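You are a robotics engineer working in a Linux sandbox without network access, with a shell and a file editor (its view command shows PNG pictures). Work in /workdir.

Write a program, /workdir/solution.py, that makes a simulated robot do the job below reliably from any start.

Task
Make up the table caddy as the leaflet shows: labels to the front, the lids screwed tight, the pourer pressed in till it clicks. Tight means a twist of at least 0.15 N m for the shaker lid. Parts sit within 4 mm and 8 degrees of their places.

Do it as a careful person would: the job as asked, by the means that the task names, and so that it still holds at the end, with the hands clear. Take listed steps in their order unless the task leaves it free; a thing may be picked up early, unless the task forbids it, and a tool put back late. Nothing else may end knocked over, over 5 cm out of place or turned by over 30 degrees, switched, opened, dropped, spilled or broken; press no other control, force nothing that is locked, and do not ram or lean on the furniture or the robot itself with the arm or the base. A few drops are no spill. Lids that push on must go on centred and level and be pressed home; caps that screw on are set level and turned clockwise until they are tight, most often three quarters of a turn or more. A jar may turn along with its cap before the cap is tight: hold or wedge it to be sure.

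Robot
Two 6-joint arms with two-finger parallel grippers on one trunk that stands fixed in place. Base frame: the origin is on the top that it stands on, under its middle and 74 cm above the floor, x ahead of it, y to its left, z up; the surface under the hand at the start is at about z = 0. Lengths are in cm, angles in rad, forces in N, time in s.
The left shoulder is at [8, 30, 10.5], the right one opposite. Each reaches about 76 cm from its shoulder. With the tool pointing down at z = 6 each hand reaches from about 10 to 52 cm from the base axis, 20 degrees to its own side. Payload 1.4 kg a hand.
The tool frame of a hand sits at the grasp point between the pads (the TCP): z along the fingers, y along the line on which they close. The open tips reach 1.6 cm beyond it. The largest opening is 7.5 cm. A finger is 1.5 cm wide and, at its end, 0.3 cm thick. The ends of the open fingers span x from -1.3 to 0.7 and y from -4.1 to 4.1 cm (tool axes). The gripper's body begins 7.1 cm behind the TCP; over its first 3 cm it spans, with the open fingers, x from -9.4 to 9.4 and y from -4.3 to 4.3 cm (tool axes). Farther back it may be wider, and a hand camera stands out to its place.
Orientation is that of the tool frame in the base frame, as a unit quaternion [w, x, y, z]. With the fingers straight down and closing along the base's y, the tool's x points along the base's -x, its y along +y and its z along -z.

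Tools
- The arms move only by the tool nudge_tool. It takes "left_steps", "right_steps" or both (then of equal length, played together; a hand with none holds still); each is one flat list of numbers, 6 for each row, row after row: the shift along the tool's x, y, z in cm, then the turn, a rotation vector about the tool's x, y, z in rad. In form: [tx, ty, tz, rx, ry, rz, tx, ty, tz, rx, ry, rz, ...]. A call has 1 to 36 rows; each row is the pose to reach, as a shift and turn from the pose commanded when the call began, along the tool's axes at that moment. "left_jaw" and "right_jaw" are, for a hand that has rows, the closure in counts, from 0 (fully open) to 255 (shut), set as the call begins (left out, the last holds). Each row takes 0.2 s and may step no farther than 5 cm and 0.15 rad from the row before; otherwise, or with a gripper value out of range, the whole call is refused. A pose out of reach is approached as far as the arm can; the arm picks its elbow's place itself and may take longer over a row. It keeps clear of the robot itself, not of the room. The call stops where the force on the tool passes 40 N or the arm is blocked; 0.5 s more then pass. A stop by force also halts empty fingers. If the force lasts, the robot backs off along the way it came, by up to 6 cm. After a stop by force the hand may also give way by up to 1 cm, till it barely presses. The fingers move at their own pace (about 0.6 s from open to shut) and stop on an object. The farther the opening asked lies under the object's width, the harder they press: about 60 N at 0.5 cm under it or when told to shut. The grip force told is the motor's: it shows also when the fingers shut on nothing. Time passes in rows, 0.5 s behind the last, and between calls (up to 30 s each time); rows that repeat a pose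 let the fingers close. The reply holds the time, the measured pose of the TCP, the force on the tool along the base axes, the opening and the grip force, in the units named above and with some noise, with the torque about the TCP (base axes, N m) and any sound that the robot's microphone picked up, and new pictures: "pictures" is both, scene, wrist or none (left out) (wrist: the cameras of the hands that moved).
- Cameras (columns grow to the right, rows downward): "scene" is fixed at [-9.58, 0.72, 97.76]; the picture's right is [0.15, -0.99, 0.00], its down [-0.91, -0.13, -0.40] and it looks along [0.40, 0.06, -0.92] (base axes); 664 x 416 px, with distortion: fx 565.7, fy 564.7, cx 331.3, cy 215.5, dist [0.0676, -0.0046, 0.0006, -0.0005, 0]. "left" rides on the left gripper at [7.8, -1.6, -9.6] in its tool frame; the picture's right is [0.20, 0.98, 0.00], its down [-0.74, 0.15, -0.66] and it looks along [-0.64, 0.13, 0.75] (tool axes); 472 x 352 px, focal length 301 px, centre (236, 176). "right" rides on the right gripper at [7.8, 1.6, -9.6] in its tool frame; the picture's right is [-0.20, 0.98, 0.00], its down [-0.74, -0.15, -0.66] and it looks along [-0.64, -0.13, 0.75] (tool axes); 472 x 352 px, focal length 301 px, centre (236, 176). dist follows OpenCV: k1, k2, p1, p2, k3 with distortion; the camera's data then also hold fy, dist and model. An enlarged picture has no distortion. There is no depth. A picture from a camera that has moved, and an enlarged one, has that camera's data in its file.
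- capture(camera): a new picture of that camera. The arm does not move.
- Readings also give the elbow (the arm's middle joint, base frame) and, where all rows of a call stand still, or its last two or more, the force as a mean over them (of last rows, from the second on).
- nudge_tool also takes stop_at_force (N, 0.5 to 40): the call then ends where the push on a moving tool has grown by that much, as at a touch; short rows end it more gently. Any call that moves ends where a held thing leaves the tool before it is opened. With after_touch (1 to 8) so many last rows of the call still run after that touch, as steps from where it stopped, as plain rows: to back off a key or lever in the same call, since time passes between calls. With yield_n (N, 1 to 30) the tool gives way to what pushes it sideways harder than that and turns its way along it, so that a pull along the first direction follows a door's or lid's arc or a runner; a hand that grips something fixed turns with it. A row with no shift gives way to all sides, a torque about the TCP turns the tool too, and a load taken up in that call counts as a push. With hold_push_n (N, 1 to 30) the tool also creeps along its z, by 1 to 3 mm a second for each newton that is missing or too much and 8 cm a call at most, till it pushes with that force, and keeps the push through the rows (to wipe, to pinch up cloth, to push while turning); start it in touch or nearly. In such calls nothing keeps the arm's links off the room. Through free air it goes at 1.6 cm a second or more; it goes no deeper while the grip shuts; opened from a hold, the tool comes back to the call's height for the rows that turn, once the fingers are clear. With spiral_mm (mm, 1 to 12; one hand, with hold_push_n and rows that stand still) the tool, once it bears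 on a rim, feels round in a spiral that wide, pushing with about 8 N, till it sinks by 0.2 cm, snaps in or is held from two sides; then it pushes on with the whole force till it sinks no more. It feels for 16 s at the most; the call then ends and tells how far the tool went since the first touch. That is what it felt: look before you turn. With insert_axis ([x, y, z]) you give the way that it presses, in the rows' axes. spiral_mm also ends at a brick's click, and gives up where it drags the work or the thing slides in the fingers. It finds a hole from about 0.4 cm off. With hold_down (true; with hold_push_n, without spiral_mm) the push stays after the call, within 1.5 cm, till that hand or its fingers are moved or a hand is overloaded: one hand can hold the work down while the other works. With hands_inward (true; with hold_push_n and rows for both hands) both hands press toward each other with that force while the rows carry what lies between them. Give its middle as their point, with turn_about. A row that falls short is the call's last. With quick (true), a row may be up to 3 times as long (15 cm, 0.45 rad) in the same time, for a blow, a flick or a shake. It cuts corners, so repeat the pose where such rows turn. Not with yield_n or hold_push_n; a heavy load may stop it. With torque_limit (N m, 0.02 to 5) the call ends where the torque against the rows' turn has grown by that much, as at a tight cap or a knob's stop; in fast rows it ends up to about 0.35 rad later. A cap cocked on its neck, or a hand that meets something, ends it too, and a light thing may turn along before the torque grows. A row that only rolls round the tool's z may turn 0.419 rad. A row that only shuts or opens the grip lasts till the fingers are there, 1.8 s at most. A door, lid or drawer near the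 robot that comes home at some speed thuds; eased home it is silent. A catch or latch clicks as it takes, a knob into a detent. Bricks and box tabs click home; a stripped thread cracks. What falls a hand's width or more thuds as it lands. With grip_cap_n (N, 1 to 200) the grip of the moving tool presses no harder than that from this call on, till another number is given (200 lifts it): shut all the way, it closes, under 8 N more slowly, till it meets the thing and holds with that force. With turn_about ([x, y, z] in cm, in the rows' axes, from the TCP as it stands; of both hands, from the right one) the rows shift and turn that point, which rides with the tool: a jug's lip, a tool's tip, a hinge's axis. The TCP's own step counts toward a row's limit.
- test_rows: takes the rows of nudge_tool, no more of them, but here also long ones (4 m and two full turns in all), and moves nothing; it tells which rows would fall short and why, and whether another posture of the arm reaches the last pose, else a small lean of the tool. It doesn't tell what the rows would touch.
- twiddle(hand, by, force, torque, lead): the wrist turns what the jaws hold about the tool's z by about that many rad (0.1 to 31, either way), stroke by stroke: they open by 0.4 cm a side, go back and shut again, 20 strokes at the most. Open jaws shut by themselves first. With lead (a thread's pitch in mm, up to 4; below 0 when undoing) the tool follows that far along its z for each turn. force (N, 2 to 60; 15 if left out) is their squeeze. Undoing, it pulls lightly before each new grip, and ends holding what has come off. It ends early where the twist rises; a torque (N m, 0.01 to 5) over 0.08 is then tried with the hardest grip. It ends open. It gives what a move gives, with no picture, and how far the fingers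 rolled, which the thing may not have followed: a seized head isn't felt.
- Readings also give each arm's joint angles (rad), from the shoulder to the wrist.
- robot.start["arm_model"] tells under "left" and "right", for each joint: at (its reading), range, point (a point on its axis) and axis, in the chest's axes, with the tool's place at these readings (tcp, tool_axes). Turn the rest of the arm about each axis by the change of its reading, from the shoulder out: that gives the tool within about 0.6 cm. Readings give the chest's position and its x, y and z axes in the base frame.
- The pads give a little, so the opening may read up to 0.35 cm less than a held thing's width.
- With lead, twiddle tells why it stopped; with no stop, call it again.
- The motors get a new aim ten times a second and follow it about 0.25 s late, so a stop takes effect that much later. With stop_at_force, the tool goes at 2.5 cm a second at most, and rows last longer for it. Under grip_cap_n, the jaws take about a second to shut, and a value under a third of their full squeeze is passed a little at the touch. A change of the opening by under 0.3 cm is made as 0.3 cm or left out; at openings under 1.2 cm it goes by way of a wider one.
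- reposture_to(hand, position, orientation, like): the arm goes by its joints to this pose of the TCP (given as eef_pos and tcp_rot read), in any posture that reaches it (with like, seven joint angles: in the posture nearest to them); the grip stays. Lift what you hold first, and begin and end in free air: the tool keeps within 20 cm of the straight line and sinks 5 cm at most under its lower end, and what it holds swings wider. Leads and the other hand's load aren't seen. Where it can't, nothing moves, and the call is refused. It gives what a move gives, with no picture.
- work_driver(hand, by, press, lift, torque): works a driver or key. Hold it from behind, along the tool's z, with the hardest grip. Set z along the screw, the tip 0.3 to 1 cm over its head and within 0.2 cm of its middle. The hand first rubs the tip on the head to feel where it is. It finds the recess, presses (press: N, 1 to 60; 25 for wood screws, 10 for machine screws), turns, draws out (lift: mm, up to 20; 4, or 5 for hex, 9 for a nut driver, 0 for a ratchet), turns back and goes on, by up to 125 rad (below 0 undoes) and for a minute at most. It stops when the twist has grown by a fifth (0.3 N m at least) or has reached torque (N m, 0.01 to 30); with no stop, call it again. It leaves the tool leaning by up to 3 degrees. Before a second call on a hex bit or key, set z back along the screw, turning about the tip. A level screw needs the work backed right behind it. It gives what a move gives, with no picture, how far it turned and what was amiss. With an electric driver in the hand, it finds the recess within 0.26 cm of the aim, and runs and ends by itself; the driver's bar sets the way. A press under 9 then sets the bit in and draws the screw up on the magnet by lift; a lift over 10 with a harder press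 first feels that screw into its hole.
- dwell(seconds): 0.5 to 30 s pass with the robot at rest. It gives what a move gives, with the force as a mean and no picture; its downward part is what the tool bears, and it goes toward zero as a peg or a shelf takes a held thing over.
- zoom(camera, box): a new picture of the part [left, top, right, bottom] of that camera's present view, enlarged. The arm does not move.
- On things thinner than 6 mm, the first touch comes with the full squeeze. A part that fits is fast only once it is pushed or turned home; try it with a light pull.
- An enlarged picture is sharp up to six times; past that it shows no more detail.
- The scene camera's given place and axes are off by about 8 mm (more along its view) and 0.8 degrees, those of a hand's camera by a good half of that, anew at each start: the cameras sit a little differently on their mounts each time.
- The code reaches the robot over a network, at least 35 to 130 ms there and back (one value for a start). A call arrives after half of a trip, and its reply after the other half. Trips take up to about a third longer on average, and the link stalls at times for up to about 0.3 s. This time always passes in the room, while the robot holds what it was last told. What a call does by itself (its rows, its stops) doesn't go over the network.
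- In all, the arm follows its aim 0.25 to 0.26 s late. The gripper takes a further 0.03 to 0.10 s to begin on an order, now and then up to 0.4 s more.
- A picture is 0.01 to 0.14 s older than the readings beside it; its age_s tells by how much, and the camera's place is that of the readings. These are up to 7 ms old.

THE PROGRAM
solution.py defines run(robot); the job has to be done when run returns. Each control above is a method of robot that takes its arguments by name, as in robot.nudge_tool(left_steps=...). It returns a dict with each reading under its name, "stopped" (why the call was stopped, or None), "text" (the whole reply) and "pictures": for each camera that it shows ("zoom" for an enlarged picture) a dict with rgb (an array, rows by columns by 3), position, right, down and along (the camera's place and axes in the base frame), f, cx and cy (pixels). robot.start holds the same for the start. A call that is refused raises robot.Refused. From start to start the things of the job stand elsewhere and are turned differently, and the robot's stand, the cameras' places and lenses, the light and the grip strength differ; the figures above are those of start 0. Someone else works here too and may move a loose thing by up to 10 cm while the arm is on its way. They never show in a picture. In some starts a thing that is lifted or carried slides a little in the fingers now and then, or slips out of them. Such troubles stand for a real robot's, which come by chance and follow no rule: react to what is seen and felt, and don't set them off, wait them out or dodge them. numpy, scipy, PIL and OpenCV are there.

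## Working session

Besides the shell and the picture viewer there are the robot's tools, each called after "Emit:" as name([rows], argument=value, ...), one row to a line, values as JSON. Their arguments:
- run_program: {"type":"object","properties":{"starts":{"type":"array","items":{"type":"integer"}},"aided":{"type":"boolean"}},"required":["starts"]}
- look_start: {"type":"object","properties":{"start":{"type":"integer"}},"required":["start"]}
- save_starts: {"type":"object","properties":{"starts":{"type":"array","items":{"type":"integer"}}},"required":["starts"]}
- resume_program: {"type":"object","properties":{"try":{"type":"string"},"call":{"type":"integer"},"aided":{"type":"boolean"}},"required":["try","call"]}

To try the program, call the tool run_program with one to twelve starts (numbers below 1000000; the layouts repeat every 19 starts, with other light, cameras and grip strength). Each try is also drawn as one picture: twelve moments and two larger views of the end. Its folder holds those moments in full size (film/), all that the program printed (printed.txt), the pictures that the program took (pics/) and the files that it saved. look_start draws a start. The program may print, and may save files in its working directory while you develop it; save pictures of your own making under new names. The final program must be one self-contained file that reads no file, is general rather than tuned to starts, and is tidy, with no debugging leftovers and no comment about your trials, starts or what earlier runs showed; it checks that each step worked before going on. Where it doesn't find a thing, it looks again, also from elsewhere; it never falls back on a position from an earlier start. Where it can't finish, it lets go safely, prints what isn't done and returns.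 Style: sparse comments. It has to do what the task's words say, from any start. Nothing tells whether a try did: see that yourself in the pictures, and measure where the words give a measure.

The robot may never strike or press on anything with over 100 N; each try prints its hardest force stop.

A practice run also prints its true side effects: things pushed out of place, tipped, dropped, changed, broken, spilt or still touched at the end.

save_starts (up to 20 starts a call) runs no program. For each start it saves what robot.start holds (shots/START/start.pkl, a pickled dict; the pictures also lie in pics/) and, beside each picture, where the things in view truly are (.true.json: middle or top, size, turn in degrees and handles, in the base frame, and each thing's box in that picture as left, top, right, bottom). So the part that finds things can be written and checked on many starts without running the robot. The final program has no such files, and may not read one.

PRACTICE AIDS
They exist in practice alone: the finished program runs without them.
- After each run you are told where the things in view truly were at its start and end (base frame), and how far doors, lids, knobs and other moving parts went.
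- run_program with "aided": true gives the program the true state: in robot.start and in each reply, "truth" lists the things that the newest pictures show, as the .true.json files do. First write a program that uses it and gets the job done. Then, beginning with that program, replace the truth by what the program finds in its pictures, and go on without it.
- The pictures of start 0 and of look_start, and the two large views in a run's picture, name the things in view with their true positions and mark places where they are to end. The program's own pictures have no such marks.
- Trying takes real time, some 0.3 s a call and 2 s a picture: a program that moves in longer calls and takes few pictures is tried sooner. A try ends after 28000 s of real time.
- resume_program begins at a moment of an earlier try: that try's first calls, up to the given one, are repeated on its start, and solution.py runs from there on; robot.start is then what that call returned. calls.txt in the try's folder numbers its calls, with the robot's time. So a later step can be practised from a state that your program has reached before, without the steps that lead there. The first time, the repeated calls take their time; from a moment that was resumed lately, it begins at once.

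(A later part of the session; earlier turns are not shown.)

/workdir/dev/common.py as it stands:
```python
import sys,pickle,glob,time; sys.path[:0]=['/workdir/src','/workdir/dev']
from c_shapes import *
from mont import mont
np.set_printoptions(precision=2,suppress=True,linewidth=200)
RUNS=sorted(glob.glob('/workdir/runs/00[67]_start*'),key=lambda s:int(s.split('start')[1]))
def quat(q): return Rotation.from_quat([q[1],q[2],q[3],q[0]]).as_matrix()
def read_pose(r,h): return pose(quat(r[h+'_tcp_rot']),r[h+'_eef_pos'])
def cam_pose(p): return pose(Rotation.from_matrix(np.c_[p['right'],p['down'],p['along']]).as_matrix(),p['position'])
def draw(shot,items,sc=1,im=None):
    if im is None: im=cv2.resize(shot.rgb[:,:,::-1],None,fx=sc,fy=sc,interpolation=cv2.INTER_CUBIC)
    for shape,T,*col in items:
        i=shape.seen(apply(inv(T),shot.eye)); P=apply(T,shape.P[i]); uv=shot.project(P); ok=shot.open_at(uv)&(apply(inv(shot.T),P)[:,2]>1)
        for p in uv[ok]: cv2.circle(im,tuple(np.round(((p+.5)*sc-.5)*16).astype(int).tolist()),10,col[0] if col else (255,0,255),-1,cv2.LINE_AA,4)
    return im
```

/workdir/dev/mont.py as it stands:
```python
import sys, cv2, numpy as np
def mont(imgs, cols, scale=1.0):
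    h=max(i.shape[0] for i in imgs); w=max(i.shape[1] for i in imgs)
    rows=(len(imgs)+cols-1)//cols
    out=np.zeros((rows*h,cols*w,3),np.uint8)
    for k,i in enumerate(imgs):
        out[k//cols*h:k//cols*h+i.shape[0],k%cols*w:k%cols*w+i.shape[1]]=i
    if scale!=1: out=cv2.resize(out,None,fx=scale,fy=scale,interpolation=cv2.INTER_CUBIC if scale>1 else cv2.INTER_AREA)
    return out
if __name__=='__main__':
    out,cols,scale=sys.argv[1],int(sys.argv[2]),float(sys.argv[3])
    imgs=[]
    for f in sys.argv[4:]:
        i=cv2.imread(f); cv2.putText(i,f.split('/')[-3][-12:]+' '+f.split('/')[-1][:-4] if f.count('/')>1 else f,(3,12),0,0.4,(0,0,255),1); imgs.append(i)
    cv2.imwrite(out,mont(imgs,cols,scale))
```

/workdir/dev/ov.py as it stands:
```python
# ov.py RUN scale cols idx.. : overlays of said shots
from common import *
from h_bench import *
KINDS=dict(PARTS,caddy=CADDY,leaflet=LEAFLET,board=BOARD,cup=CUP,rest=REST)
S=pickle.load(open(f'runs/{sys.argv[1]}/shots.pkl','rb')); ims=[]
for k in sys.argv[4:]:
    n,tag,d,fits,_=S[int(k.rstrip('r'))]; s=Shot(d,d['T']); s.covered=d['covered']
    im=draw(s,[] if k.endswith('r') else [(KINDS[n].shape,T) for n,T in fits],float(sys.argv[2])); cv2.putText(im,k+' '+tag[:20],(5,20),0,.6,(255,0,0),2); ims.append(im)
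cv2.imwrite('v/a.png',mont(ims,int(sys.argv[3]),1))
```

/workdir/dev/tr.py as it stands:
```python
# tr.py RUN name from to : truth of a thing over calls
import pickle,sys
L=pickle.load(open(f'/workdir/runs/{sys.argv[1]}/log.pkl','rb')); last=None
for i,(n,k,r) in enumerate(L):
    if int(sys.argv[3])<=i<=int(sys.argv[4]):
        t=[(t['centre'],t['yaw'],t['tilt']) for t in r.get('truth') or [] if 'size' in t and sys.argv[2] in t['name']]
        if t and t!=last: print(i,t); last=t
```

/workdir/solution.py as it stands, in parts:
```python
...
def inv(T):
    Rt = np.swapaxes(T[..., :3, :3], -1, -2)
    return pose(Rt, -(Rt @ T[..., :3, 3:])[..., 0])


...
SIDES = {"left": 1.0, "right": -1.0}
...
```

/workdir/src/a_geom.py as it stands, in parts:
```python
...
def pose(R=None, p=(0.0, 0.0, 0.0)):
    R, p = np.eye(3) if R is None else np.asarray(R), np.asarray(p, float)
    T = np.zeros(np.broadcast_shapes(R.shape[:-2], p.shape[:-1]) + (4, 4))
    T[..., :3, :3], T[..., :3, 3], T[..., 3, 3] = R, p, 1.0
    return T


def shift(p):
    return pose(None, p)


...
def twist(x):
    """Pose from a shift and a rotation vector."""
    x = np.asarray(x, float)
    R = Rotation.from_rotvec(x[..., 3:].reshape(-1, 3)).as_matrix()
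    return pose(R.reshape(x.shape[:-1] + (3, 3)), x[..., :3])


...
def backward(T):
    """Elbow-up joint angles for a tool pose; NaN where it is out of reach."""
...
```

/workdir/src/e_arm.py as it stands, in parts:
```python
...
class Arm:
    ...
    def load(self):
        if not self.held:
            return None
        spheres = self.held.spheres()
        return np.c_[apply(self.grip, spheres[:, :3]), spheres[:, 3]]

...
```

```bash
cd /workdir && awk '$1>=299 && $1<=430' runs/027_start34/lines.txt | grep -v "marks\|lower" | cut -c1-190 | head -70
```

```text
299    measure lid 2 0.89 0.79 147 0.68 #42 lid d[-0.21  0.26  0.  ] t0/0 y0
299  leg lid d[-0.21  0.26  0.  ] t0/0 y0 right tilt -30 w4.4 cost 7.6 final
303    pregrasp 0.81 0.75 66 [ 0.19 -0.22 -0.25] #43 lid d[-0.01  0.05 -0.25] t1/0 y0
312    shut F [1.4, 0.8, 0.6] Mz -0.01 op 4.24 err [0.01 0.02 0.01] 0.2
314    hold 0.75 0.62 47 [ 0.05  0.15  0.   -0.1  -0.02  0.04] #44 lid d[ 0.06  0.12 -0.27] t1/1 y0
316    hold 0.74 0.63 47 [ 0.06  0.03 -0.08  0.19  0.25 -0.11] #45 lid d[ 0.22 -0.04 -0.25] t1/1 y0
316    spot 0.78 102 [ 0.06 -0.09 -0.04] #46 chilli d[ 0.1   0.08 -0.04] t1/0 y1 faced
316    poise F [1.0, 0.9, 0.0] Mz -0.03 op 4.24 err [-0.24  0.02 -0.13] 0.9
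327    seat F [1.2, -0.4, 0.6] Mz 0.0 op 4.24 err [-0.09 -0.05  0.37] 0.3
328    seat F [0.6, 0.0, 0.8] Mz 0.01 op 4.24 err [-0.04 -0.06  0.18] 0.3
329    seat F [1.1, -0.2, 3.8] Mz 0.04 op 4.24 err [-0.06 -0.05  0.13] 0.4
330    turn 38 0.06 F [0.4, -0.6, 0.3] Mz 0.08 op 4.24 err [-0.08 -0.11 -0.2 ] 0.4
331    turn 74 0.13 F [-1.1, -0.6, 3.3] Mz 0.04 op 4.24 err [-0.   -0.11 -0.16] 0.9
332    turn 77 0.13 F [-2.2, -2.3, -0.3] Mz 0.06 op 4.24 err [-0.02 -0.16 -0.14] 0.7
339    turn 36 0.06 F [0.7, 0.9, 1.4] Mz 0.04 op 4.24 err [ 0.11 -0.11  0.03] 0.9
340    turn 72 0.13 F [-0.7, -0.8, 2.4] Mz 0.03 op 4.24 err [ 0.04 -0.32  0.06] 0.5
341    turn 78 0.14 F [0.1, -1.0, 2.1] Mz 0.04 op 4.24 err [ 0.01 -0.42  0.07] 0.7
347    turn 36 0.06 F [0.6, 0.1, 1.5] Mz 0.05 op 4.24 err [ 0.06 -0.1  -0.11] 0.5
348    turn 72 0.13 F [0.0, -0.3, 3.1] Mz 0.06 op 4.24 err [ 0.03 -0.31 -0.09] 0.5
349    turn 79 0.14 F [-1.0, -1.8, 0.4] Mz 0.05 op 4.24 err [-0.04 -0.39 -0.1 ] 0.6
355    turn 36 0.06 F [2.8, 0.1, 4.4] Mz 0.06 op 4.24 err [ 0.09 -0.14  0.09] 1.0
356    turn 72 0.13 F [-1.9, -2.2, 0.9] Mz 0.08 op 4.24 err [ 0.03 -0.35  0.07] 0.9
357    turn 79 0.14 F [-0.8, -0.7, 1.2] Mz 0.16 op 4.24 err [ 0.02 -0.41  0.06] 1.0
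363   ! stopped in row 3 (right hand): the torque grew by the amount asked; the commanded pose is now the measured one
363    turn 1 0.00 F [-1.0, -0.4, 0.9] Mz 0.02 op 4.24 err [-0.15 -0.13  0.  ] 0.9
364    turn 2 0.00 F [1.6, -0.8, 5.6] Mz 0.15 op 4.24 err [-0.06 -0.08 -0.03] 0.8
365    turn 3 0.00 F [0.9, 0.5, 6.5] Mz 0.22 op 4.24 err [-0.07 -0.07 -0.03] 0.7
366    turn 4 0.00 F [1.6, -1.6, 6.5] Mz 0.29 op 4.24 err [-0.08 -0.06 -0.04] 0.9
367    turn 5 0.00 F [0.3, -0.8, 6.0] Mz 0.26 op 4.24 err [-0.06 -0.05 -0.04] 1.0
368    turn 6 0.00 F [1.3, -1.4, 5.0] Mz 0.28 op 4.24 err [-0.05 -0.06 -0.05] 1.0
369    turn 7 0.00 F [1.5, -1.6, 5.9] Mz 0.23 op 4.24 err [-0.05 -0.04 -0.06] 1.1
370    turn 8 0.00 F [1.2, -0.4, 7.1] Mz 0.44 op 4.24 err [-0.04 -0.05 -0.07] 1.5
376    gauge 0.86 #47 lid d[ 0.11 -0.02 -0.18] t1/0 y0
378    gauge 0.94 #48 lid d[ 0.08  0.03 -0.16] t1/0 y0
378  capped lid d[ 0.08  0.03 -0.16] t1/0 y0 BAD chilli d[-0.16  0.15  0.38] t2/0 y2 faced [ 0.15 -0.12  6.46]
378   cap:1987 < persist:2106
383   caddy at 0.84 302 [-0.01  0.03  0.03] #49 caddy d[-0.01  0.14 -0.19] t1/0 y0
385    measure lid 1 0.87 0.81 86 0.74 #50 lid d[-0.    0.09 -0.17] t1/0 y0
387    measure lid 2 0.93 0.81 175 0.73 #51 lid d[ 0.08  0.03 -0.19] t1/0 y0
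387  leg lid d[ 0.08  0.03 -0.19] t1/0 y0 right tilt -15 w4.4 cost 4.4 final
390    pregrasp 0.84 0.64 89 [-0.08  0.01  0.04] #52 lid d[ 0.    0.04 -0.15] t1/0 y0
398    shut F [-0.8, 0.5, -0.1] Mz -0.01 op 4.24 err [ 0.05 -0.11  0.11] 0.2
400    hold 0.78 0.51 54 [ 0.06  0.17  0.17 -0.03  0.23  0.  ] #53 lid d[ 0.01  0.15 -0.26] t2/1 y0
402    hold 0.77 0.71 54 [ 0.01  0.02 -0.02  0.14 -0.09 -0.04] #54 lid d[ 0.16  0.01 -0.19] t2/1 y0
402    spot 0.64 102 [ 0.   -0.14 -0.01] #55 BAD chilli d[ 0.14 -0.16 -2.02] t2/1 y-93 faced
402    poise F [-3.2, -2.6, -3.0] Mz -0.07 op 4.24 err [-0.02  0.   -0.21] 0.9
413    seat F [0.0, -0.3, 12.1] Mz 0.04 op 4.24 err [-0.11 -0.06  1.03] 0.3
414    seat F [1.9, -0.8, 14.1] Mz 0.04 op 4.24 err [-0.15 -0.09  1.02] 0.4
415    seat F [1.7, -1.5, 14.8] Mz 0.03 op 4.24 err [-0.09 -0.2   0.95] 0.8
416   ! stopped in row 8 (right hand): the torque grew by the amount asked; the commanded pose is now the measured one
416    turn 8 0.06 F [-0.1, -0.4, -1.6] Mz -0.01 op 4.24 err [ 0.25 -0.26 -0.92] 1.3
417    turn 9 0.07 F [1.3, -0.1, 0.2] Mz 0.35 op 4.24 err [ 0.15 -0.25 -1.  ] 2.0
418    turn 10 0.08 F [-0.6, 0.1, -1.5] Mz 0.56 op 4.24 err [ 0.16 -0.22 -1.02] 3.4
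424    gauge 0.79 #56 lid d[ 0.06 -0.02 -0.08] t1/0 y0
426    gauge 0.90 #57 lid d[ 0.02  0.06 -0.09] t1/0 y0
426  capped lid d[ 0.02  0.06 -0.09] t1/0 y0 BAD chilli d[ 0.17 -0.03  0.5 ] t0/0 y-90 faced [-0.16  0.1   6.4 ]
426   cap:1987 < persist:2106
```

```bash
cd /workdir && awk '$1>=595 && $1<=750' runs/027_start32/lines.txt | grep -v "marks\|lower\|measure\|caddy at" | cut -c1-170 | head -64
```

```text
596    hold 0.71 0.51 81 [ 0.03  0.05 -0.18 -0.01  0.12 -0.1 ] #92 pourer d[-0.    0.07 -0.13] t90/90 y0
598    hold 0.67 0.34 80 [ 0.02 -0.01 -0.04  0.    0.47  0.88] #93 pourer d[-0.02  0.13 -0.21] t1/1 y0
598    spot 0.27 19 [-0.01  0.05  0.02] #94 oil d[-0.07  0.18  0.02] t0/0 y-0 faced
598    poise F [-0.9, 0.2, 0.0] Mz 0.04 op 2.32 err [-0.3  -0.25  0.13] 0.8
602    hold 0.68 0.35 79 [ 0.03  0.01 -0.04  0.   -0.05  0.37] #95 pourer d[ 0.04  0.15 -0.22] t1/0 y0
602    spot 0.29 20 [0.02 0.09 0.01] #96 oil d[-0.03  0.21  0.01] t0/0 y-0 faced
602    poise F [1.4, -1.6, -0.5] Mz 0.04 op 2.32 err [-0.03  0.01 -0.11] 0.4
612    over F [-0.7, -0.6, 1.0] Mz -0.02 op 2.32 err [0.08 0.04 0.2 ] 0.5
613    feed F [-0.7, -0.4, 1.1] Mz 0.01 op 2.32 err [ 0.02 -0.04  0.29] 0.4
614    feed F [0.5, 1.2, 1.6] Mz 0.02 op 2.32 err [ 0.04 -0.11  0.3 ] 1.0
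615    feed F [-1.9, 0.0, 3.3] Mz 0.03 op 2.34 err [ 0.12 -0.16  0.74] 2.0
626    over F [-1.6, 0.5, -0.9] Mz 0.01 op 2.34 err [ 0.04  0.02 -0.12] 0.2
627    feed F [0.5, -0.3, 0.3] Mz -0.02 op 2.34 err [0.01 0.03 0.28] 0.3
628    feed F [-0.4, -0.1, 1.0] Mz 0.01 op 2.34 err [-0.02 -0.04  0.37] 0.8
629    feed F [0.9, 0.5, -0.9] Mz -0.01 op 2.34 err [ 0.06 -0.03 -0.27] 0.2
630    press F [-0.2, 0.6, 2.3] Mz -0.01 op 2.34 err [ 0.03  0.01 -0.21] 0.4
631    press F [-0.6, 0.2, 2.7] Mz 0.0 op 2.34 err [ 0.05 -0.03 -0.22] 1.5
632    press F [-0.8, 1.1, 3.0] Mz 0.05 op 2.34 err [ 0.06 -0.01 -0.23] 1.5
633    press F [-0.5, 1.2, 2.9] Mz 0.03 op 2.34 err [ 0.09 -0.02 -0.22] 1.4
634    press F [1.3, 1.2, 3.8] Mz -0.05 op 2.34 err [ 0.08 -0.03 -0.28] 1.0
635    press F [-0.9, 1.4, 5.8] Mz -0.02 op 2.34 err [ 0.1  -0.01 -0.29] 0.8
636    press F [-2.4, 0.6, 6.8] Mz 0.04 op 2.34 err [ 0.06 -0.02 -0.32] 1.0
637    press F [-1.6, 2.1, 7.0] Mz -0.02 op 2.34 err [ 0.08 -0.03 -0.33] 1.0
638    press F [-1.2, 2.1, 10.4] Mz -0.02 op 2.34 err [ 0.1  -0.06 -0.36] 1.1
639    press F [-2.0, 3.0, 9.2] Mz -0.06 op 2.34 err [ 0.11 -0.06 -0.39] 1.0
640    press F [-2.4, 2.4, 9.9] Mz -0.02 op 2.34 err [ 0.14 -0.07 -0.44] 1.1
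641    press F [-1.8, 2.5, 11.3] Mz -0.05 op 2.34 err [ 0.1  -0.05 -0.48] 1.4
642    press F [-1.1, 2.0, 11.3] Mz -0.05 op 2.34 err [ 0.08 -0.03 -0.51] 1.3
643    press F [-2.5, 1.4, 13.1] Mz -0.01 op 2.34 err [ 0.15  0.01 -0.55] 1.0
644    press F [-2.9, 1.8, 13.7] Mz 0.0 op 2.34 err [ 0.11 -0.06 -0.56] 1.0
645   ! heard: snap
645    press F [-1.5, 3.3, 16.6] Mz -0.02 op 2.34 err [ 0.07 -0.02 -0.66] 1.0
650    gauge 0.73 #97 pourer d[ 0.17  0.04 -0.14] t1/0 y0
652    gauge 0.76 #98 pourer d[ 0.16  0.09 -0.16] t1/0 y0
652  plugged pourer d[ 0.16  0.09 -0.16] t1/0 y0 oil d[-0.04  0.1   0.12] t1/0 y-0 faced [ 0.04 -0.   10.92]
652   plug:2043 < persist:2106
660  lag [-0.01 -0.01 -0.02  0.02  0.01 -0.  ] 0.8507533438871082 0.01495996463303346
662    pregrasp 0.81 0.43 135 [-0.53  0.06 -0.05] #100 pourer d[ 0.23  0.07 -0.2 ] t1/0 y0
670    shut F [-0.1, -0.1, 0.5] Mz 0.0 op 2.36 err [ 0.01  0.05 -0.26] 0.4
671    press F [1.2, -0.1, 2.2] Mz -0.01 op 2.36 err [ 0.   -0.07 -0.06] 0.3
672    press F [0.0, -1.5, 1.2] Mz 0.03 op 2.36 err [-0.01 -0.07 -0.11] 0.5
673    press F [0.2, -0.7, 5.4] Mz 0.03 op 2.36 err [-0.07 -0.03 -0.11] 0.5
674    press F [-0.5, -1.1, 5.9] Mz 0.04 op 2.36 err [-0.03 -0.05 -0.18] 0.6
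675    press F [-3.2, -4.2, 5.3] Mz 0.02 op 2.36 err [ 0.08 -0.04 -0.21] 0.6
676    press F [-2.4, -3.0, 7.2] Mz 0.04 op 2.36 err [ 0.02 -0.01 -0.19] 0.5
677    press F [-1.3, -3.1, 10.3] Mz 0.05 op 2.36 err [ 0.02  0.01 -0.23] 0.6
678    press F [-4.9, -4.6, 8.2] Mz -0.05 op 2.36 err [ 0.1  -0.02 -0.29] 0.6
679    press F [-2.1, -2.6, 13.2] Mz 0.0 op 2.36 err [ 0.03  0.09 -0.26] 0.6
680    press F [-1.9, -2.5, 12.3] Mz 0.0 op 2.36 err [ 0.06  0.09 -0.28] 0.6
681    press F [-2.7, -2.4, 15.5] Mz -0.02 op 2.36 err [ 0.1   0.05 -0.35] 0.8
682    press F [-4.4, -4.4, 14.5] Mz 0.04 op 2.36 err [ 0.07  0.09 -0.41] 0.9
683    press F [-4.5, -4.2, 15.8] Mz 0.0 op 2.36 err [ 0.13  0.04 -0.4 ] 0.7
684    press F [-3.3, -3.0, 17.7] Mz -0.04 op 2.36 err [ 0.11  0.08 -0.42] 0.8
685    press F [-2.5, -4.2, 18.8] Mz -0.01 op 2.36 err [ 0.13  0.13 -0.41] 0.7
686    press F [-3.0, -4.9, 20.0] Mz -0.03 op 2.36 err [ 0.12  0.14 -0.47] 0.9
687    press F [-4.8, -4.6, 20.3] Mz -0.09 op 2.36 err [ 0.13  0.14 -0.53] 0.9
688    press F [-4.2, -4.1, 22.2] Mz -0.03 op 2.36 err [ 0.12  0.16 -0.54] 0.9
689    press F [-4.1, -3.8, 21.5] Mz -0.06 op 2.36 err [ 0.07  0.12 -0.81] 0.6
690    press F [-4.8, -3.8, 21.5] Mz -0.07 op 2.36 err [ 0.12  0.15 -1.04] 0.3
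691    press F [-4.3, -3.3, 23.2] Mz -0.03 op 2.36 err [ 0.08  0.11 -1.24] 0.4
692    press F [-4.7, -2.4, 25.6] Mz -0.06 op 2.36 err [ 0.07  0.1  -1.29] 1.0
693    press F [-5.7, -5.6, 27.3] Mz -0.1 op 2.36 err [ 0.07  0.12 -1.32] 0.9
694    press F [-5.8, -5.7, 26.1] Mz 0.0 op 2.36 err [ 0.09  0.15 -1.36] 0.9
700    gauge 0.67 #101 pourer d[ 0.27  0.14 -0.17] t1/0 y0
```

```bash
cd /workdir && awk '$1>=660 && $1<=800' runs/027_start25/lines.txt | grep -v "marks" | cut -c1-170 | head -60; python dev/tr.py 027_start25 "number sign" 660 930 | cut -c1-60 | tr '\n' ';'
```

```text
661    gauge 0.88 #100 pourer d[ 0.19 -0.07 -0.09] t1/0 y0
661  plugged pourer d[ 0.19 -0.07 -0.09] t1/0 y0 oil d[ 0.16 -0.04 -0.03] t1/0 y1 faced [-0.07 -0.05 11.14]
663    measure sign 1 0.94 0.88 76 0.81 #101 sign d[ 0.34 -0.17 -0.02] t0/3 y-0 faced
665    measure sign 2 1.00 0.89 160 0.77 #102 BAD sign d[ 0.43 -0.06 -0.02] t0/3 y-0 faced
665  leg BAD sign d[ 0.43 -0.06 -0.02] t0/3 y-0 faced right tilt -30 w5.6 cost 5.1 final
668    pregrasp 0.90 0.74 67 [-0.21 -0.11 -0.17] #103 sign d[ 0.3  -0.13 -0.19] t1/3 y-0 faced
676    shut F [-0.8, 0.0, 0.9] Mz 0.03 op 5.48 err [-0.04 -0.03  0.08] 0.2
678    hold 0.88 0.72 50 [-0.01  0.02  0.05 -0.13  2.55  0.06] #104 sign d[ 0.13 -0.14 -0.21] t3/3 y-0 faced
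680    hold 0.84 0.53 49 [-0.05 -0.    0.05 -0.01  1.13  0.11] #105 sign d[ 0.1  -0.09 -0.32] t1/0 y0 faced
680    caddy 0.00 0 [0. 0. 0. 0. 0. 0.] #106 caddy d[ 0.   -0.09 -0.23] t0/0 y0
680    poise F [-0.7, -1.4, -0.5] Mz 0.02 op 5.48 err [ 0.21 -0.24 -0.22] 1.3
685    hold 0.82 0.50 49 [-0.02 -0.    0.02 -0.01  0.61  0.1 ] #107 sign d[ 0.1  -0.1  -0.36] t0/2 y-1 faced
685    caddy 0.00 0 [0. 0. 0. 0. 0. 0.] #108 caddy d[ 0.   -0.09 -0.23] t0/0 y0
685    poise F [-0.5, -2.4, -1.2] Mz 0.0 op 5.48 err [0.03 0.04 0.18] 0.5
695    over F [0.9, 1.2, -0.1] Mz 0.0 op 5.48 err [0.02 0.07 0.  ] 0.4
696    feed F [0.3, 1.9, 2.7] Mz 0.02 op 5.48 err [0.01 0.09 0.27] 0.4
697    feed F [0.2, 1.5, 4.9] Mz 0.0 op 5.48 err [0.03 0.06 0.63] 0.9
698    feed F [-1.3, -0.1, 8.6] Mz 0.02 op 5.48 err [-0.01 -0.09  0.97] 1.6
709    over F [-1.7, -0.9, -0.8] Mz -0.02 op 5.48 err [-0.02  0.02  0.27] 0.2
710    feed F [1.3, 1.4, 1.2] Mz -0.03 op 5.48 err [0.06 0.05 0.18] 0.3
711    feed F [-0.8, 0.7, 5.3] Mz 0.0 op 5.48 err [ 0.01 -0.    0.56] 0.7
712    feed F [-1.7, 1.1, 6.2] Mz -0.03 op 5.48 err [-0.02 -0.07  0.98] 1.2
723    over F [1.2, 1.4, 0.4] Mz 0.03 op 5.48 err [ 0.04  0.05 -0.03] 0.2
724    feed F [0.9, 0.7, 1.7] Mz 0.0 op 5.48 err [0.04 0.04 0.13] 0.2
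725    feed F [1.3, 1.3, 3.6] Mz 0.03 op 5.48 err [0.03 0.01 0.57] 0.4
726    feed F [-2.1, -1.4, 5.9] Mz -0.02 op 5.48 err [-0.09 -0.16  0.97] 1.3
737    over F [-0.9, -1.5, -1.2] Mz 0.01 op 5.48 err [-0.01 -0.05 -0.13] 0.2
738    feed F [-0.4, 0.3, 0.1] Mz 0.02 op 5.48 err [ 0.   -0.    0.28] 0.2
739    feed F [-0.4, 0.6, 4.0] Mz -0.03 op 5.48 err [-0.01 -0.04  0.57] 0.9
740    feed F [-0.8, 0.9, 8.3] Mz -0.02 op 5.48 err [-0.   -0.07  0.99] 0.9
751    over F [-0.6, 0.8, -0.4] Mz 0.01 op 5.48 err [0.05 0.06 0.05] 0.2
752    feed F [0.6, 0.5, 1.0] Mz 0.02 op 5.48 err [-0.02 -0.06 -0.29] 0.3
753    feed F [1.0, 0.5, 0.3] Mz 0.0 op 5.48 err [-0.06 -0.09  0.01] 0.3
754    feed F [-1.2, 0.1, -0.6] Mz 0.01 op 5.48 err [0.02 0.   0.27] 0.2
755    lower F [-0.5, -0.1, 0.8] Mz 0.01 op 5.48 err [-0.03 -0.03  0.02] 0.1
756    lower F [1.8, 3.6, 1.9] Mz -0.01 op 5.48 err [ 0.    0.03 -0.15] 0.1
757    lower F [0.8, 0.4, -0.8] Mz 0.03 op 5.48 err [ 0.01  0.01 -0.15] 0.1
758    lower F [0.2, 1.5, 0.3] Mz -0.02 op 5.48 err [0.01 0.02 0.03] 0.1
759    lower F [-0.5, -1.2, -1.4] Mz 0.0 op 5.48 err [ 0.01 -0.02  0.07] 0.1
760    lower F [-0.4, 0.2, 0.1] Mz -0.02 op 5.48 err [0.05 0.03 0.32] 0.1
760   post:2054 < persist:2106
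763    hold 0.87 0.68 49 [-0.   -0.    0.    0.02 -0.05 -0.16] #109 sign d[-0.01 -0.07 -0.29] t0/2 y0 faced
763  put back 0 [ 31.31 -29.57   1.13] 0.9999069824017469
766    lower F [0.7, 0.6, 0.1] Mz -0.03 op 5.48 err [-0.06 -0.04  0.07] 0.5
767    lower F [0.7, 1.0, 1.3] Mz -0.05 op 5.48 err [ 0.07 -0.06  0.16] 0.6
768    lower F [-0.1, -1.2, 1.4] Mz 0.06 op 5.48 err [0.18 0.05 0.26] 0.9
769    lower F [0.4, -0.4, -0.1] Mz 0.01 op 5.48 err [-0.1   0.05 -0.25] 0.6
770    lower F [0.3, 0.7, 0.1] Mz -0.01 op 5.48 err [-0.09  0.02 -0.21] 0.6
771    lower F [0.5, 0.6, 0.6] Mz 0.03 op 5.48 err [-0.04 -0.04  0.08] 0.4
772    lower F [0.3, 0.7, 0.4] Mz -0.01 op 5.48 err [-0.08 -0.03 -0.07] 0.3
773    lower F [1.6, -0.5, 1.3] Mz 0.04 op 5.48 err [ 0.04 -0.    0.05] 0.2
774    lower F [0.8, -0.5, 0.9] Mz 0.03 op 5.48 err [ 0.01 -0.01 -0.02] 0.2
775    lower F [-0.4, -0.9, 0.8] Mz -0.03 op 5.48 err [ 0.18 -0.02  0.34] 0.7
781   caddy at 0.79 298 [ 0.03 -0.   -0.01] #110 caddy d[ 0.03 -0.09 -0.23] t0/0 y0
783    measure sign 1 0.36 0.42 73 0.03 #111 BAD sign d[ 6.46 -0.74 10.32] t87/93 y0 faced
791    seek sign 0.59 0.61 58 0.43 [ 42. -37.  -0.] 0.59 0.50 275 0.43 [ 23. -26.   1.]
793    measure sign 1 0.46 0.42 72 0.47 #112 BAD sign d[3.33 0.62 0.27] t95/93 y0
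795    measure sign 2 0.49 0.54 31 0.50 #113 BAD sign d[ 8.7  -3.1  -1.26] t90/93 y0
797    measure sign 1 0.53 0.45 62 0.70 #114 BAD sign d[-1.4  -3.49 -0.46] t90/93 y0
799    measure sign 2 0.50 0.45 186 0.36 #115 BAD sign d[ 1.23  1.18 -0.46] t90/93 y0
660 [([31.1, -29.4, 8.4], -82.0, 3)];677 [([31.1, -29.4, 12.2], -82.0, 3)];679 [([36.5, -2.2, 12.6], -90.0, 0)];681 [([36.6, -2.1, 12.3], -90.0, 1)];682 [([36.3, -1.9, 12.7], -90.0, 1)];683 [([36.3, -2.0, 12.8], -89.0, 1)];684 [([36.4, -1.9, 13.0], -89.0, 2)];686 [([36.5, -1.9, 12.1], -90.0, 2)];688 [([36.5, -2.0, 12.2], -89.0, 2)];689 [([36.4, -2.0, 12.2], -89.0, 2)];690 [([36.4, -2.0, 12.3], -90.0, 2)];691 [([36.5, -1.9, 12.4], -90.0, 2)];692 [([36.4, -2.0, 12.3], -90.0, 2)];693 [([36.4, -2.1, 12.3], -89.0, 2)];694 [([36.4, -2.1, 12.2], -89.0, 2)];695 [([36.4, -1.9, 12.2], -90.0, 2)];696 [([36.5, -1.8, 12.1], -90.0, 2)];697 [([36.5, -1.8, 12.1], -89.0, 3)];698 [([36.5, -1.9, 12.1], -89.0, 4)];699 [([36.4, -2.0, 12.1], -89.0, 2)];700 [([36.4, -2.0, 12.2], -90.0, 2)];701 [([36.3, -1.9, 12.6], -90.0, 2)];702 [([36.4, -1.8, 12.6], -89.0, 2)];703 [([36.3, -1.9, 12.2], -89.0, 2)];704 [([36.4, -1.8, 12.2], -89.0, 2)];705 [([36.3, -1.8, 12.5], -89.0, 2)];706 [([36.4, -1.7, 12.5], -89.0, 2)];707 [([36.3, -1.9, 12.3], -89.0, 2)];709 [([36.3, -1.8, 12.7], -90.0, 2)];710 [([36.4, -1.8, 12.1], -90.0, 2)];711 [([36.4, -1.8, 12.1], -89.0, 3)];712 [([36.3, -1.8, 12.1], -89.0, 3)];713 [([36.3, -2.1, 12.2], -90.0, 2)];714 [([36.4, -2.2, 12.2], -90.0, 2)];715 [([36.5, -2.1, 12.3], -90.0, 2)];716 [([36.5, -2.1, 12.7], -89.0, 2)];717 [([36.4, -2.2, 12.5], -89.0, 2)];718 [([36.4, -2.1, 12.4], -89.0, 2)];720 [([36.5, -2.3, 12.4], -90.0, 2)];721 [([36.5, -2.2, 12.4], -90.0, 2)];723 [([36.6, -2.1, 12.4], -90.0, 2)];724 [([36.6, -2.2, 12.1], -90.0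, 2)];725 [([36.5, -2.2, 12.1], -90.0, 2)];726 [([36.5, -2.3, 12.1], -89.0, 3)];727 [([36.4, -2.4, 12.3], -89.0, 2)];728 [([36.7, -1.9, 12.3], -90.0, 2)];729 [([36.6, -1.8, 12.5], -90.0, 2)];732 [([36.5, -1.8, 12.2], -89.0, 2)];733 [([36.4, -1.8, 12.3], -89.0, 2)];734 [([36.6, -1.7, 12.5], -90.0, 2)];736 [([36.6, -1.8, 12.3], -90.0, 2)];737 [([36.5, -1.8, 12.3], -90.0, 2)];738 [([36.6, -1.8, 12.2], -90.0, 2)];739 [([36.6, -1.8, 12.1], -89.0, 3)];740 [([36.6, -1.7, 12.1], -89.0, 3)];741 [([36.6, -1.9, 12.3], -89.0, 2)];742 [([36.3, -2.0, 12.1], -89.0, 2)];743 [([36.1, -2.1, 12.2], -90.0, 2)];744 [([36.2, -2.0, 12.5], -90.0, 2)];745 [([36.2, -1.9, 12.5], -90.0, 2)];746 [([36.2, -2.1, 12.5], -90.0, 2)];748 [([36.2, -2.1, 12.3], -89.0, 2)];749 [([36.0, -1.9, 12.3], -89.0, 2)];750 [([36.1, -1.8, 12.4], -89.0, 2)];751 [([36.2, -1.9, 12.4], -90.0, 2)];752 [([36.1, -2.0, 11.6], -90.0, 2)];753 [([36.1, -2.1, 11.5], -89.0, 2)];754 [([36.2, -1.9, 11.3], -89.0, 2)];755 [([36.1, -2.0, 10.9], -89.0, 2)];756 [([36.2, -1.9, 10.3], -89.0, 2)];757 [([36.2, -2.0, 9.9], -89.0, 2)];758 [([36.2, -1.9, 9.7], -89.0, 2)];759 [([36.2, -2.0, 9.3], -90.0, 2)];760 [([36.2, -1.9, 9.2], -90.0, 2)];762 [([36.3, -2.1, 9.0], -90.0, 2)];764 [([36.3, -2.1, 12.0], -90.0, 2)];765 [([31.2, -29.4, 12.0], -83.0, 1)];766 [([31.2, -29.4, 11.7], -82.0, 1)];767 [([31.5, -29.5, 11.4], -82.0, 2)];768 [([31.6, -29.4, 11.1], -82.0, 2)];769 [([31.2, -29.4, 10.2], -82.0, 1)];770 [([31.2, -29.4, 9.8], -82.0, 0)];771 [([31.3, -29.4, 9.7], -82.0, 1)];772 [([31.3, -29.4, 9.2], -82.0, 1)];773 [([31.4, -29.4, 8.9], -82.0, 1)];774 [([31.4, -29.4, 8.4], -82.0, 1)];775 [([31.6, -29.4, 8.4], -82.0, 2)];777 [([26.7, -32.6, 1.5], -133.0, 93)];
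```

```bash
cd /workdir && export OMP_NUM_THREADS=1; awk '$1>=132 && $1<=160' runs/027_start29/lines.txt | grep "hold\|caddy\|pregrasp\|shut" | cut -c1-170;  python dev/tr.py 027_start25 "sign rest" 600 930 | cut -c1-60 | tr '\n' ';'; grep -h -A1 "heard: snap" runs/02*/lines.txt | grep press | cut -c1-60; python dev/ov.py 027_start29 1.0 3 $(awk '$1>=132 && $1<=150' runs/027_start29/lines.txt | grep "hold\|pregrasp" | sed 's/.*#\([0-9]*\).*/\1/' | head -3)
```

```text
135    pregrasp 0.71 0.89 134 [ 0.01 -0.04 -0.3 ] #14 BAD chilli d[-0.23  0.17 -0.31] t90/90 y0 faced
142    shut F [-0.9, -1.1, 0.8] Mz 0.0 op 4.84 err [ 0.2  -0.02  0.95] 1.6
144    hold 0.66 0.95 107 [-0.54  0.18  1.68 -0.22 -8.55  0.41] #15 BAD chilli d[ 0.34  0.   -0.99] t82/90 y0 faced
146    hold 0.71 0.95 108 [ 0.   -0.01  0.01 -0.04 -0.96 -0.07] #16 BAD chilli d[ 0.85 -0.05 -0.39] t1/7 y-11 faced
146    caddy 0.84 142 [ 0.02 -0.02  0.08 -0.18 -0.17  0.08] #17 caddy d[ 0.   -0.1  -0.14] t0/0 y0
600 [([30.8, -29.5, 2.6], -82.0, 0)];677 [([30.7, -29.5, 2.6], -82.0, 0)];768 [([30.5, -29.5, 2.6], -82.0, 0)];769 [([30.0, -29.6, 2.6], -82.0, 0)];44    press F [0.0, -0.5, 13.9] Mz 0.03 op 2.35 err [ 0.01  
548    press F [-2.9, -1.7, 15.8] Mz -0.01 op 2.34 err [ 0. 
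662    press F [0.6, -0.8, 16.4] Mz 0.01 op 2.35 err [ 0.12 
589    press F [-2.2, -3.4, 14.1] Mz -0.02 op 2.33 err [-0.0
572    press F [-1.6, -0.7, 15.1] Mz 0.05 op 2.35 err [ 0.01
619    press F [0.4, 0.2, 16.4] Mz -0.01 op 2.35 err [ 0.1  
626    press F [1.0, -0.3, 16.3] Mz 0.0 op 2.34 err [ 0.06  
654    press F [-3.3, -1.6, 14.5] Mz 0.05 op 2.36 err [-0.01
552    press F [0.1, -0.9, 14.0] Mz 0.03 op 2.35 err [ 0.02 
823    press F [0.8, 0.3, 15.0] Mz -0.06 op 2.34 err [-0.01 
645    press F [-1.5, 3.3, 16.6] Mz -0.02 op 2.34 err [ 0.07
```

View /workdir/v/a.png

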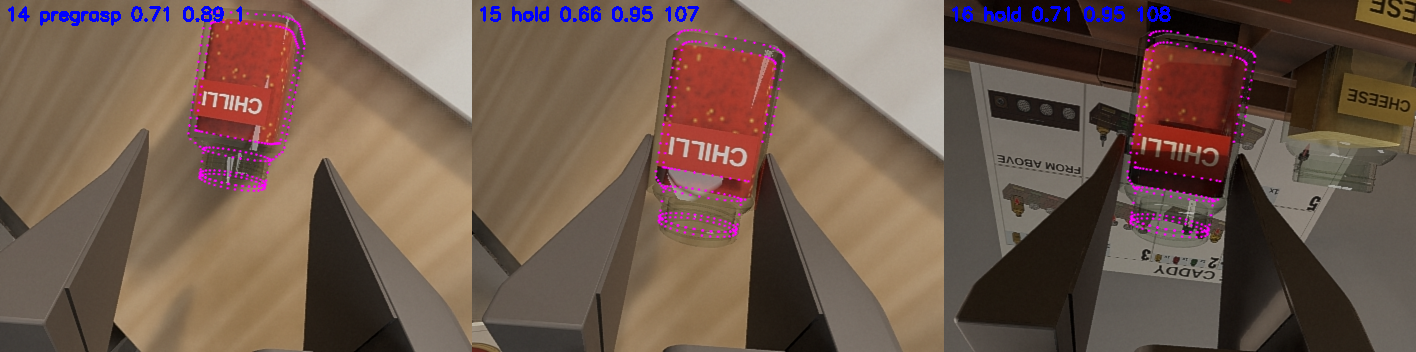

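```bash
cd /workdir && export OMP_NUM_THREADS=1; cat > dev/calls.py <<'E'
import sys; sys.path.insert(0,'/workdir/dev')
from common import *
from k_job import *
run=sys.argv[1]; L=pickle.load(open(f'runs/{run}/log.pkl','rb'))
aim={h:read_pose(L[0][2],h) for h in SIDES}
for i,(n,k,r) in enumerate(L[:int(sys.argv[3])]):
    show=i>=int(sys.argv[2])
    if n=='reposture_to': aim[k['hand']]=pose(quat(k['orientation']),k['position'])
    if n!='nudge_tool':
        if show: print(i,n)
        continue
    h='left' if 'left_steps' in k else 'right'; st=np.array(k[h+'_steps']).reshape(-1,6); R=read_pose(r,h); foot=shift((6,30*SIDES[h],0))
    keys=[x for x in r if 'reach' in x]
    aim[h]=R if r['stopped'] or keys else aim[h]@twist(st[-1])
    q,qa=backward(inv(foot)@R),backward(inv(foot)@aim[h])
    if show: print(i,h[0],len(st),R[:3,3],'aim-',aim[h][:3,3]-R[:3,3],'q',q,'lag',(1000*(qa-q)).round().astype(int),'F',r[h+'_force'],'op',r[h+'_opening'],(r['stopped'] or '')[:50],keys or '')
E
python dev/calls.py 027_start29 134 145; python dev/tr.py 027_start29 chilli 130 146
```

```text
134 l 7 [39.04 48.44  7.61] aim- [-0.11 -0.08 -0.08] q [ 0.87  0.31  0.34 -0.87 -0.67  1.14] lag [  3  -6  16 -15  -7   0] F [0.2, 0.8, -0.2] op 7.45  
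135 capture
136 l 2 [38.95 48.39  7.33] aim- [-0.02 -0.09 -0.09] q [ 0.87  0.31  0.35 -0.88 -0.67  1.14] lag [  0  -4  13 -15  -4   5] F [0.5, 0.3, 0.1] op 7.45  
137 l 6 [41.11 47.41  4.45] aim- [ 0.05 -0.14 -0.35] q [ 0.81  0.37  0.4  -1.05 -0.66  1.22] lag [-4  7  5 -9  1  8] F [-0.2, 0.3, 0.5] op 7.45  
138 l 2 [41.14 47.16  4.  ] aim- [ 0.12 -0.11 -0.23] q [ 0.81  0.38  0.41 -1.07 -0.66  1.23] lag [-5  6  0 -5  3  8] F [-0.2, -0.7, 0.3] op 7.45  
139 l 2 [41.21 47.07  3.96] aim- [0.15 0.05 0.03] q [ 0.8   0.38  0.41 -1.06 -0.65  1.23] lag [-1  1 -1 -7 -2  7] F [0.2, 1.3, 0.5] op 7.45  
140 l 2 [41.24 47.2   4.01] aim- [0.07 0.06 0.16] q [ 0.8   0.38  0.41 -1.07 -0.66  1.23] lag [ 1 -3  0 -4 -4  2] F [-0.6, 0.4, -0.4] op 7.45  
141 l 2 [41.07 47.28  4.07] aim- [0.16 0.13 0.31] q [ 0.81  0.38  0.41 -1.06 -0.66  1.23] lag [ 1 -5 -1 -7 -4  4] F [-0.7, -0.4, -1.0] op 7.45  
142 l 4 [41.29 47.31  5.07] aim- [-0.06  0.1  -0.69] q [ 0.81  0.36  0.41 -1.06 -0.68  1.23] lag [-2 14 -1 -3 18 -1] F [-0.9, -1.1, 0.8] op 4.84  
143 l 8 [40.99 47.14  7.89] aim- [0.39 0.04 0.95] q [ 0.81  0.31  0.33 -0.9  -0.66  1.23] lag [ -1 -13  -6 -10 -22   3] F [0.4, 0.3, -2.0] op 4.84  
144 capture
130 [([42.2, 46.1, 2.3], 29.0, 90)]
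142 [([42.7, 46.3, 2.7], 30.0, 91)]
143 [([42.2, 46.2, 5.5], 30.0, 90)]
145 [([35.6, 6.9, 8.4], -79.0, 7)]
```

```bash
cd /workdir && export OMP_NUM_THREADS=1; for s in 27 29 32; do grep "lean\|posted\|leg.*sign" runs/027_start$s/lines.txt | cut -c1-150; n=$(grep lean runs/027_start$s/lines.txt | head -1 | cut -d' ' -f1); python dev/tr.py 027_start$s "number sign" $((n-6)) 2000 | tr '\n' ' '; echo; done; python dev/calls.py 027_start29 872 882 | cut -c1-150
```

```text
565  leg sign d[-0.03 -0.09 -0.02] t0/0 y1 faced left tilt -45 w0.5 cost 2.0 final
654    lean 1.0 0.62 F [-1.1, 0.5, 1.3] Mz 0.06 op 0.43 #86 BAD sign d[-0.32 -0.3  -0.1 ] t2/1 y0 faced
659    lean -1.1 0.63 F [1.2, 0.5, 1.9] Mz -0.02 op 0.43 #87 sign d[-0.26 -0.27 -0.  ] t1/2 y0 faced
664    lean 0.4 0.60 F [-1.5, 0.6, -0.1] Mz 0.04 op 0.43 #88 sign d[-0.19 -0.19 -0.09] t1/1 y0 faced
669    lean -0.0 0.59 F [-0.5, 0.1, -0.4] Mz -0.04 op 0.43 #89 sign d[-0.29 -0.21 -0.04] t1/1 y0 faced
677  posted sign d[-0.19 -0.01  0.  ] t0/0 y-0 faced [-0.08 -0.05  0.03]
648 [([41.5, 8.0, 8.9], -90.0, 1)] 649 [([41.5, 8.0, 8.1], -90.0, 1)] 652 [([41.4, 8.0, 8.1], -90.0, 1)] 655 [([41.4, 8.0, 8.1], -90.0, 2)] 656 [([41.3, 8.0, 8.1], -90.0, 2)] 660 [([41.3, 8.0, 8.1], -90.0, 1)] 662 [([41.4, 8.0, 8.1], -90.0, 1)] 666 [([41.3, 8.0, 8.1], -90.0, 1)] 667 [([41.4, 8.0, 8.1], -90.0, 1)] 672 [([41.5, 7.9, 8.1], -90.0, 0)] 
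836  leg sign d[ 0.22  0.05 -0.02] t0/0 y1 faced right tilt -30 w5.6 cost 5.2 final
872    lean -0.8 0.65 F [0.7, 0.6, 0.0] Mz -0.02 op 5.5 #91 sign d[-0.13  0.15 -0.07] t1/2 y0 faced
876    lean -0.1 0.66 F [-1.3, -1.2, -1.0] Mz 0.01 op 5.5 #92 sign d[-0.02  0.14 -0.1 ] t0/1 y0 faced
886  posted sign d[ 0.08 -0.   -0.18] t2/3 y0 faced [-0.05  0.03 -0.15]
866 [([41.3, 2.9, 8.6], -90.0, 2)] 868 [([41.3, 2.9, 8.1], -90.0, 2)] 874 [([41.3, 2.9, 8.1], -90.0, 1)] 877 [([41.4, 2.9, 8.1], -90.0, 1)] 879 [([41.1, 2.9, 8.1], -90.0, 3)] 
752  leg sign d[-0.04  0.11 -0.02] t0/0 y-0 faced left tilt -30 w5.6 cost 6.9 final
796    lean 0.3 0.59 F [1.8, -0.3, 0.0] Mz -0.01 op 5.49 #115 sign d[ 0.05  0.02 -0.26] t0/0 y-0 faced
799    lean 0.0 0.57 F [0.1, -0.6, 0.3] Mz -0.01 op 5.49 #116 sign d[ 0.1  -0.11 -0.24] t0/1 y-0 faced
807  posted sign d[ 0.07  0.03 -0.09] t1/0 y-0 faced [-0.06 -0.11 -0.06]
790 [([41.5, 17.9, 9.1], -90.0, 0)] 791 [([41.5, 17.9, 8.5], -90.0, 0)] 792 [([41.5, 17.9, 8.1], -90.0, 0)] 797 [([41.4, 18.0, 8.1], -90.0, 1)] 802 [([41.5, 17.9, 8.1], -90.0, 0)] 
872 zoom
873 r 2 [41.03  3.27 13.29] aim- [ 0.23 -0.1  -0.07] q [ 0.83  0.56 -0.45 -0.55 -0.37 -0.69] lag [ -5  14 -21  15   2   2] F [0.2, 0.5, 0.4] op 5.5  
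874 r 2 [41.15  3.24 13.24] aim- [ 0.24 -0.08 -0.02] q [ 0.83  0.57 -0.47 -0.54 -0.37 -0.69] lag [ -6  14 -23  16   4   3] F [-3.4, -2.8, -2.3] op 5.5
875 r 2 [41.16  3.25 13.28] aim- [ 0.24 -0.08 -0.03] q [ 0.83  0.57 -0.47 -0.54 -0.37 -0.69] lag [ -6  13 -21  14   5   4] F [-1.3, -1.2, -1.0] op 5.5
876 zoom
877 l 14 [18.68 45.38 29.2 ] aim- [-0.26  0.28  0.24] q [ 0.88 -0.55  0.06 -0.25  0.01  0.02] lag [ 24   1  -8   0 -11 -17] F [0.5, 1.5, 2.3] op 5.58 
878 r 2 [41.14  3.26 13.28] aim- [ 0.02 -0.01 -0.  ] q [ 0.83  0.57 -0.47 -0.54 -0.37 -0.69] lag [ 0  0 -1  0  0 -2] F [0.1, 0.2, -0.4] op 5.5  
879 r 4 [41.15  3.28 13.25] aim- [ 0.01 -0.03  0.03] q [ 0.83  0.57 -0.47 -0.54 -0.37 -0.69] lag [-1 -1  0  1  0  1] F [0.2, 1.9, 0.3] op 6.79  
880 r 9 [38.26  3.21 17.4 ] aim- [-0.03 -0.04  0.52] q [ 0.88  0.53 -0.59 -0.36 -0.38 -0.74] lag [  1  -5 -12   9  -3  -5] F [0.4, -0.3, 0.1] op 6.79 
881 r 27 [ 18.45 -45.6   29.43] aim- [-0.03 -0.06  0.01] q [-0.9  -0.55  0.05 -0.25 -0.   -0.  ] lag [-5  3 -3  2  3  2] F [-0.8, 0.8, -1.9] op 6.79  
```

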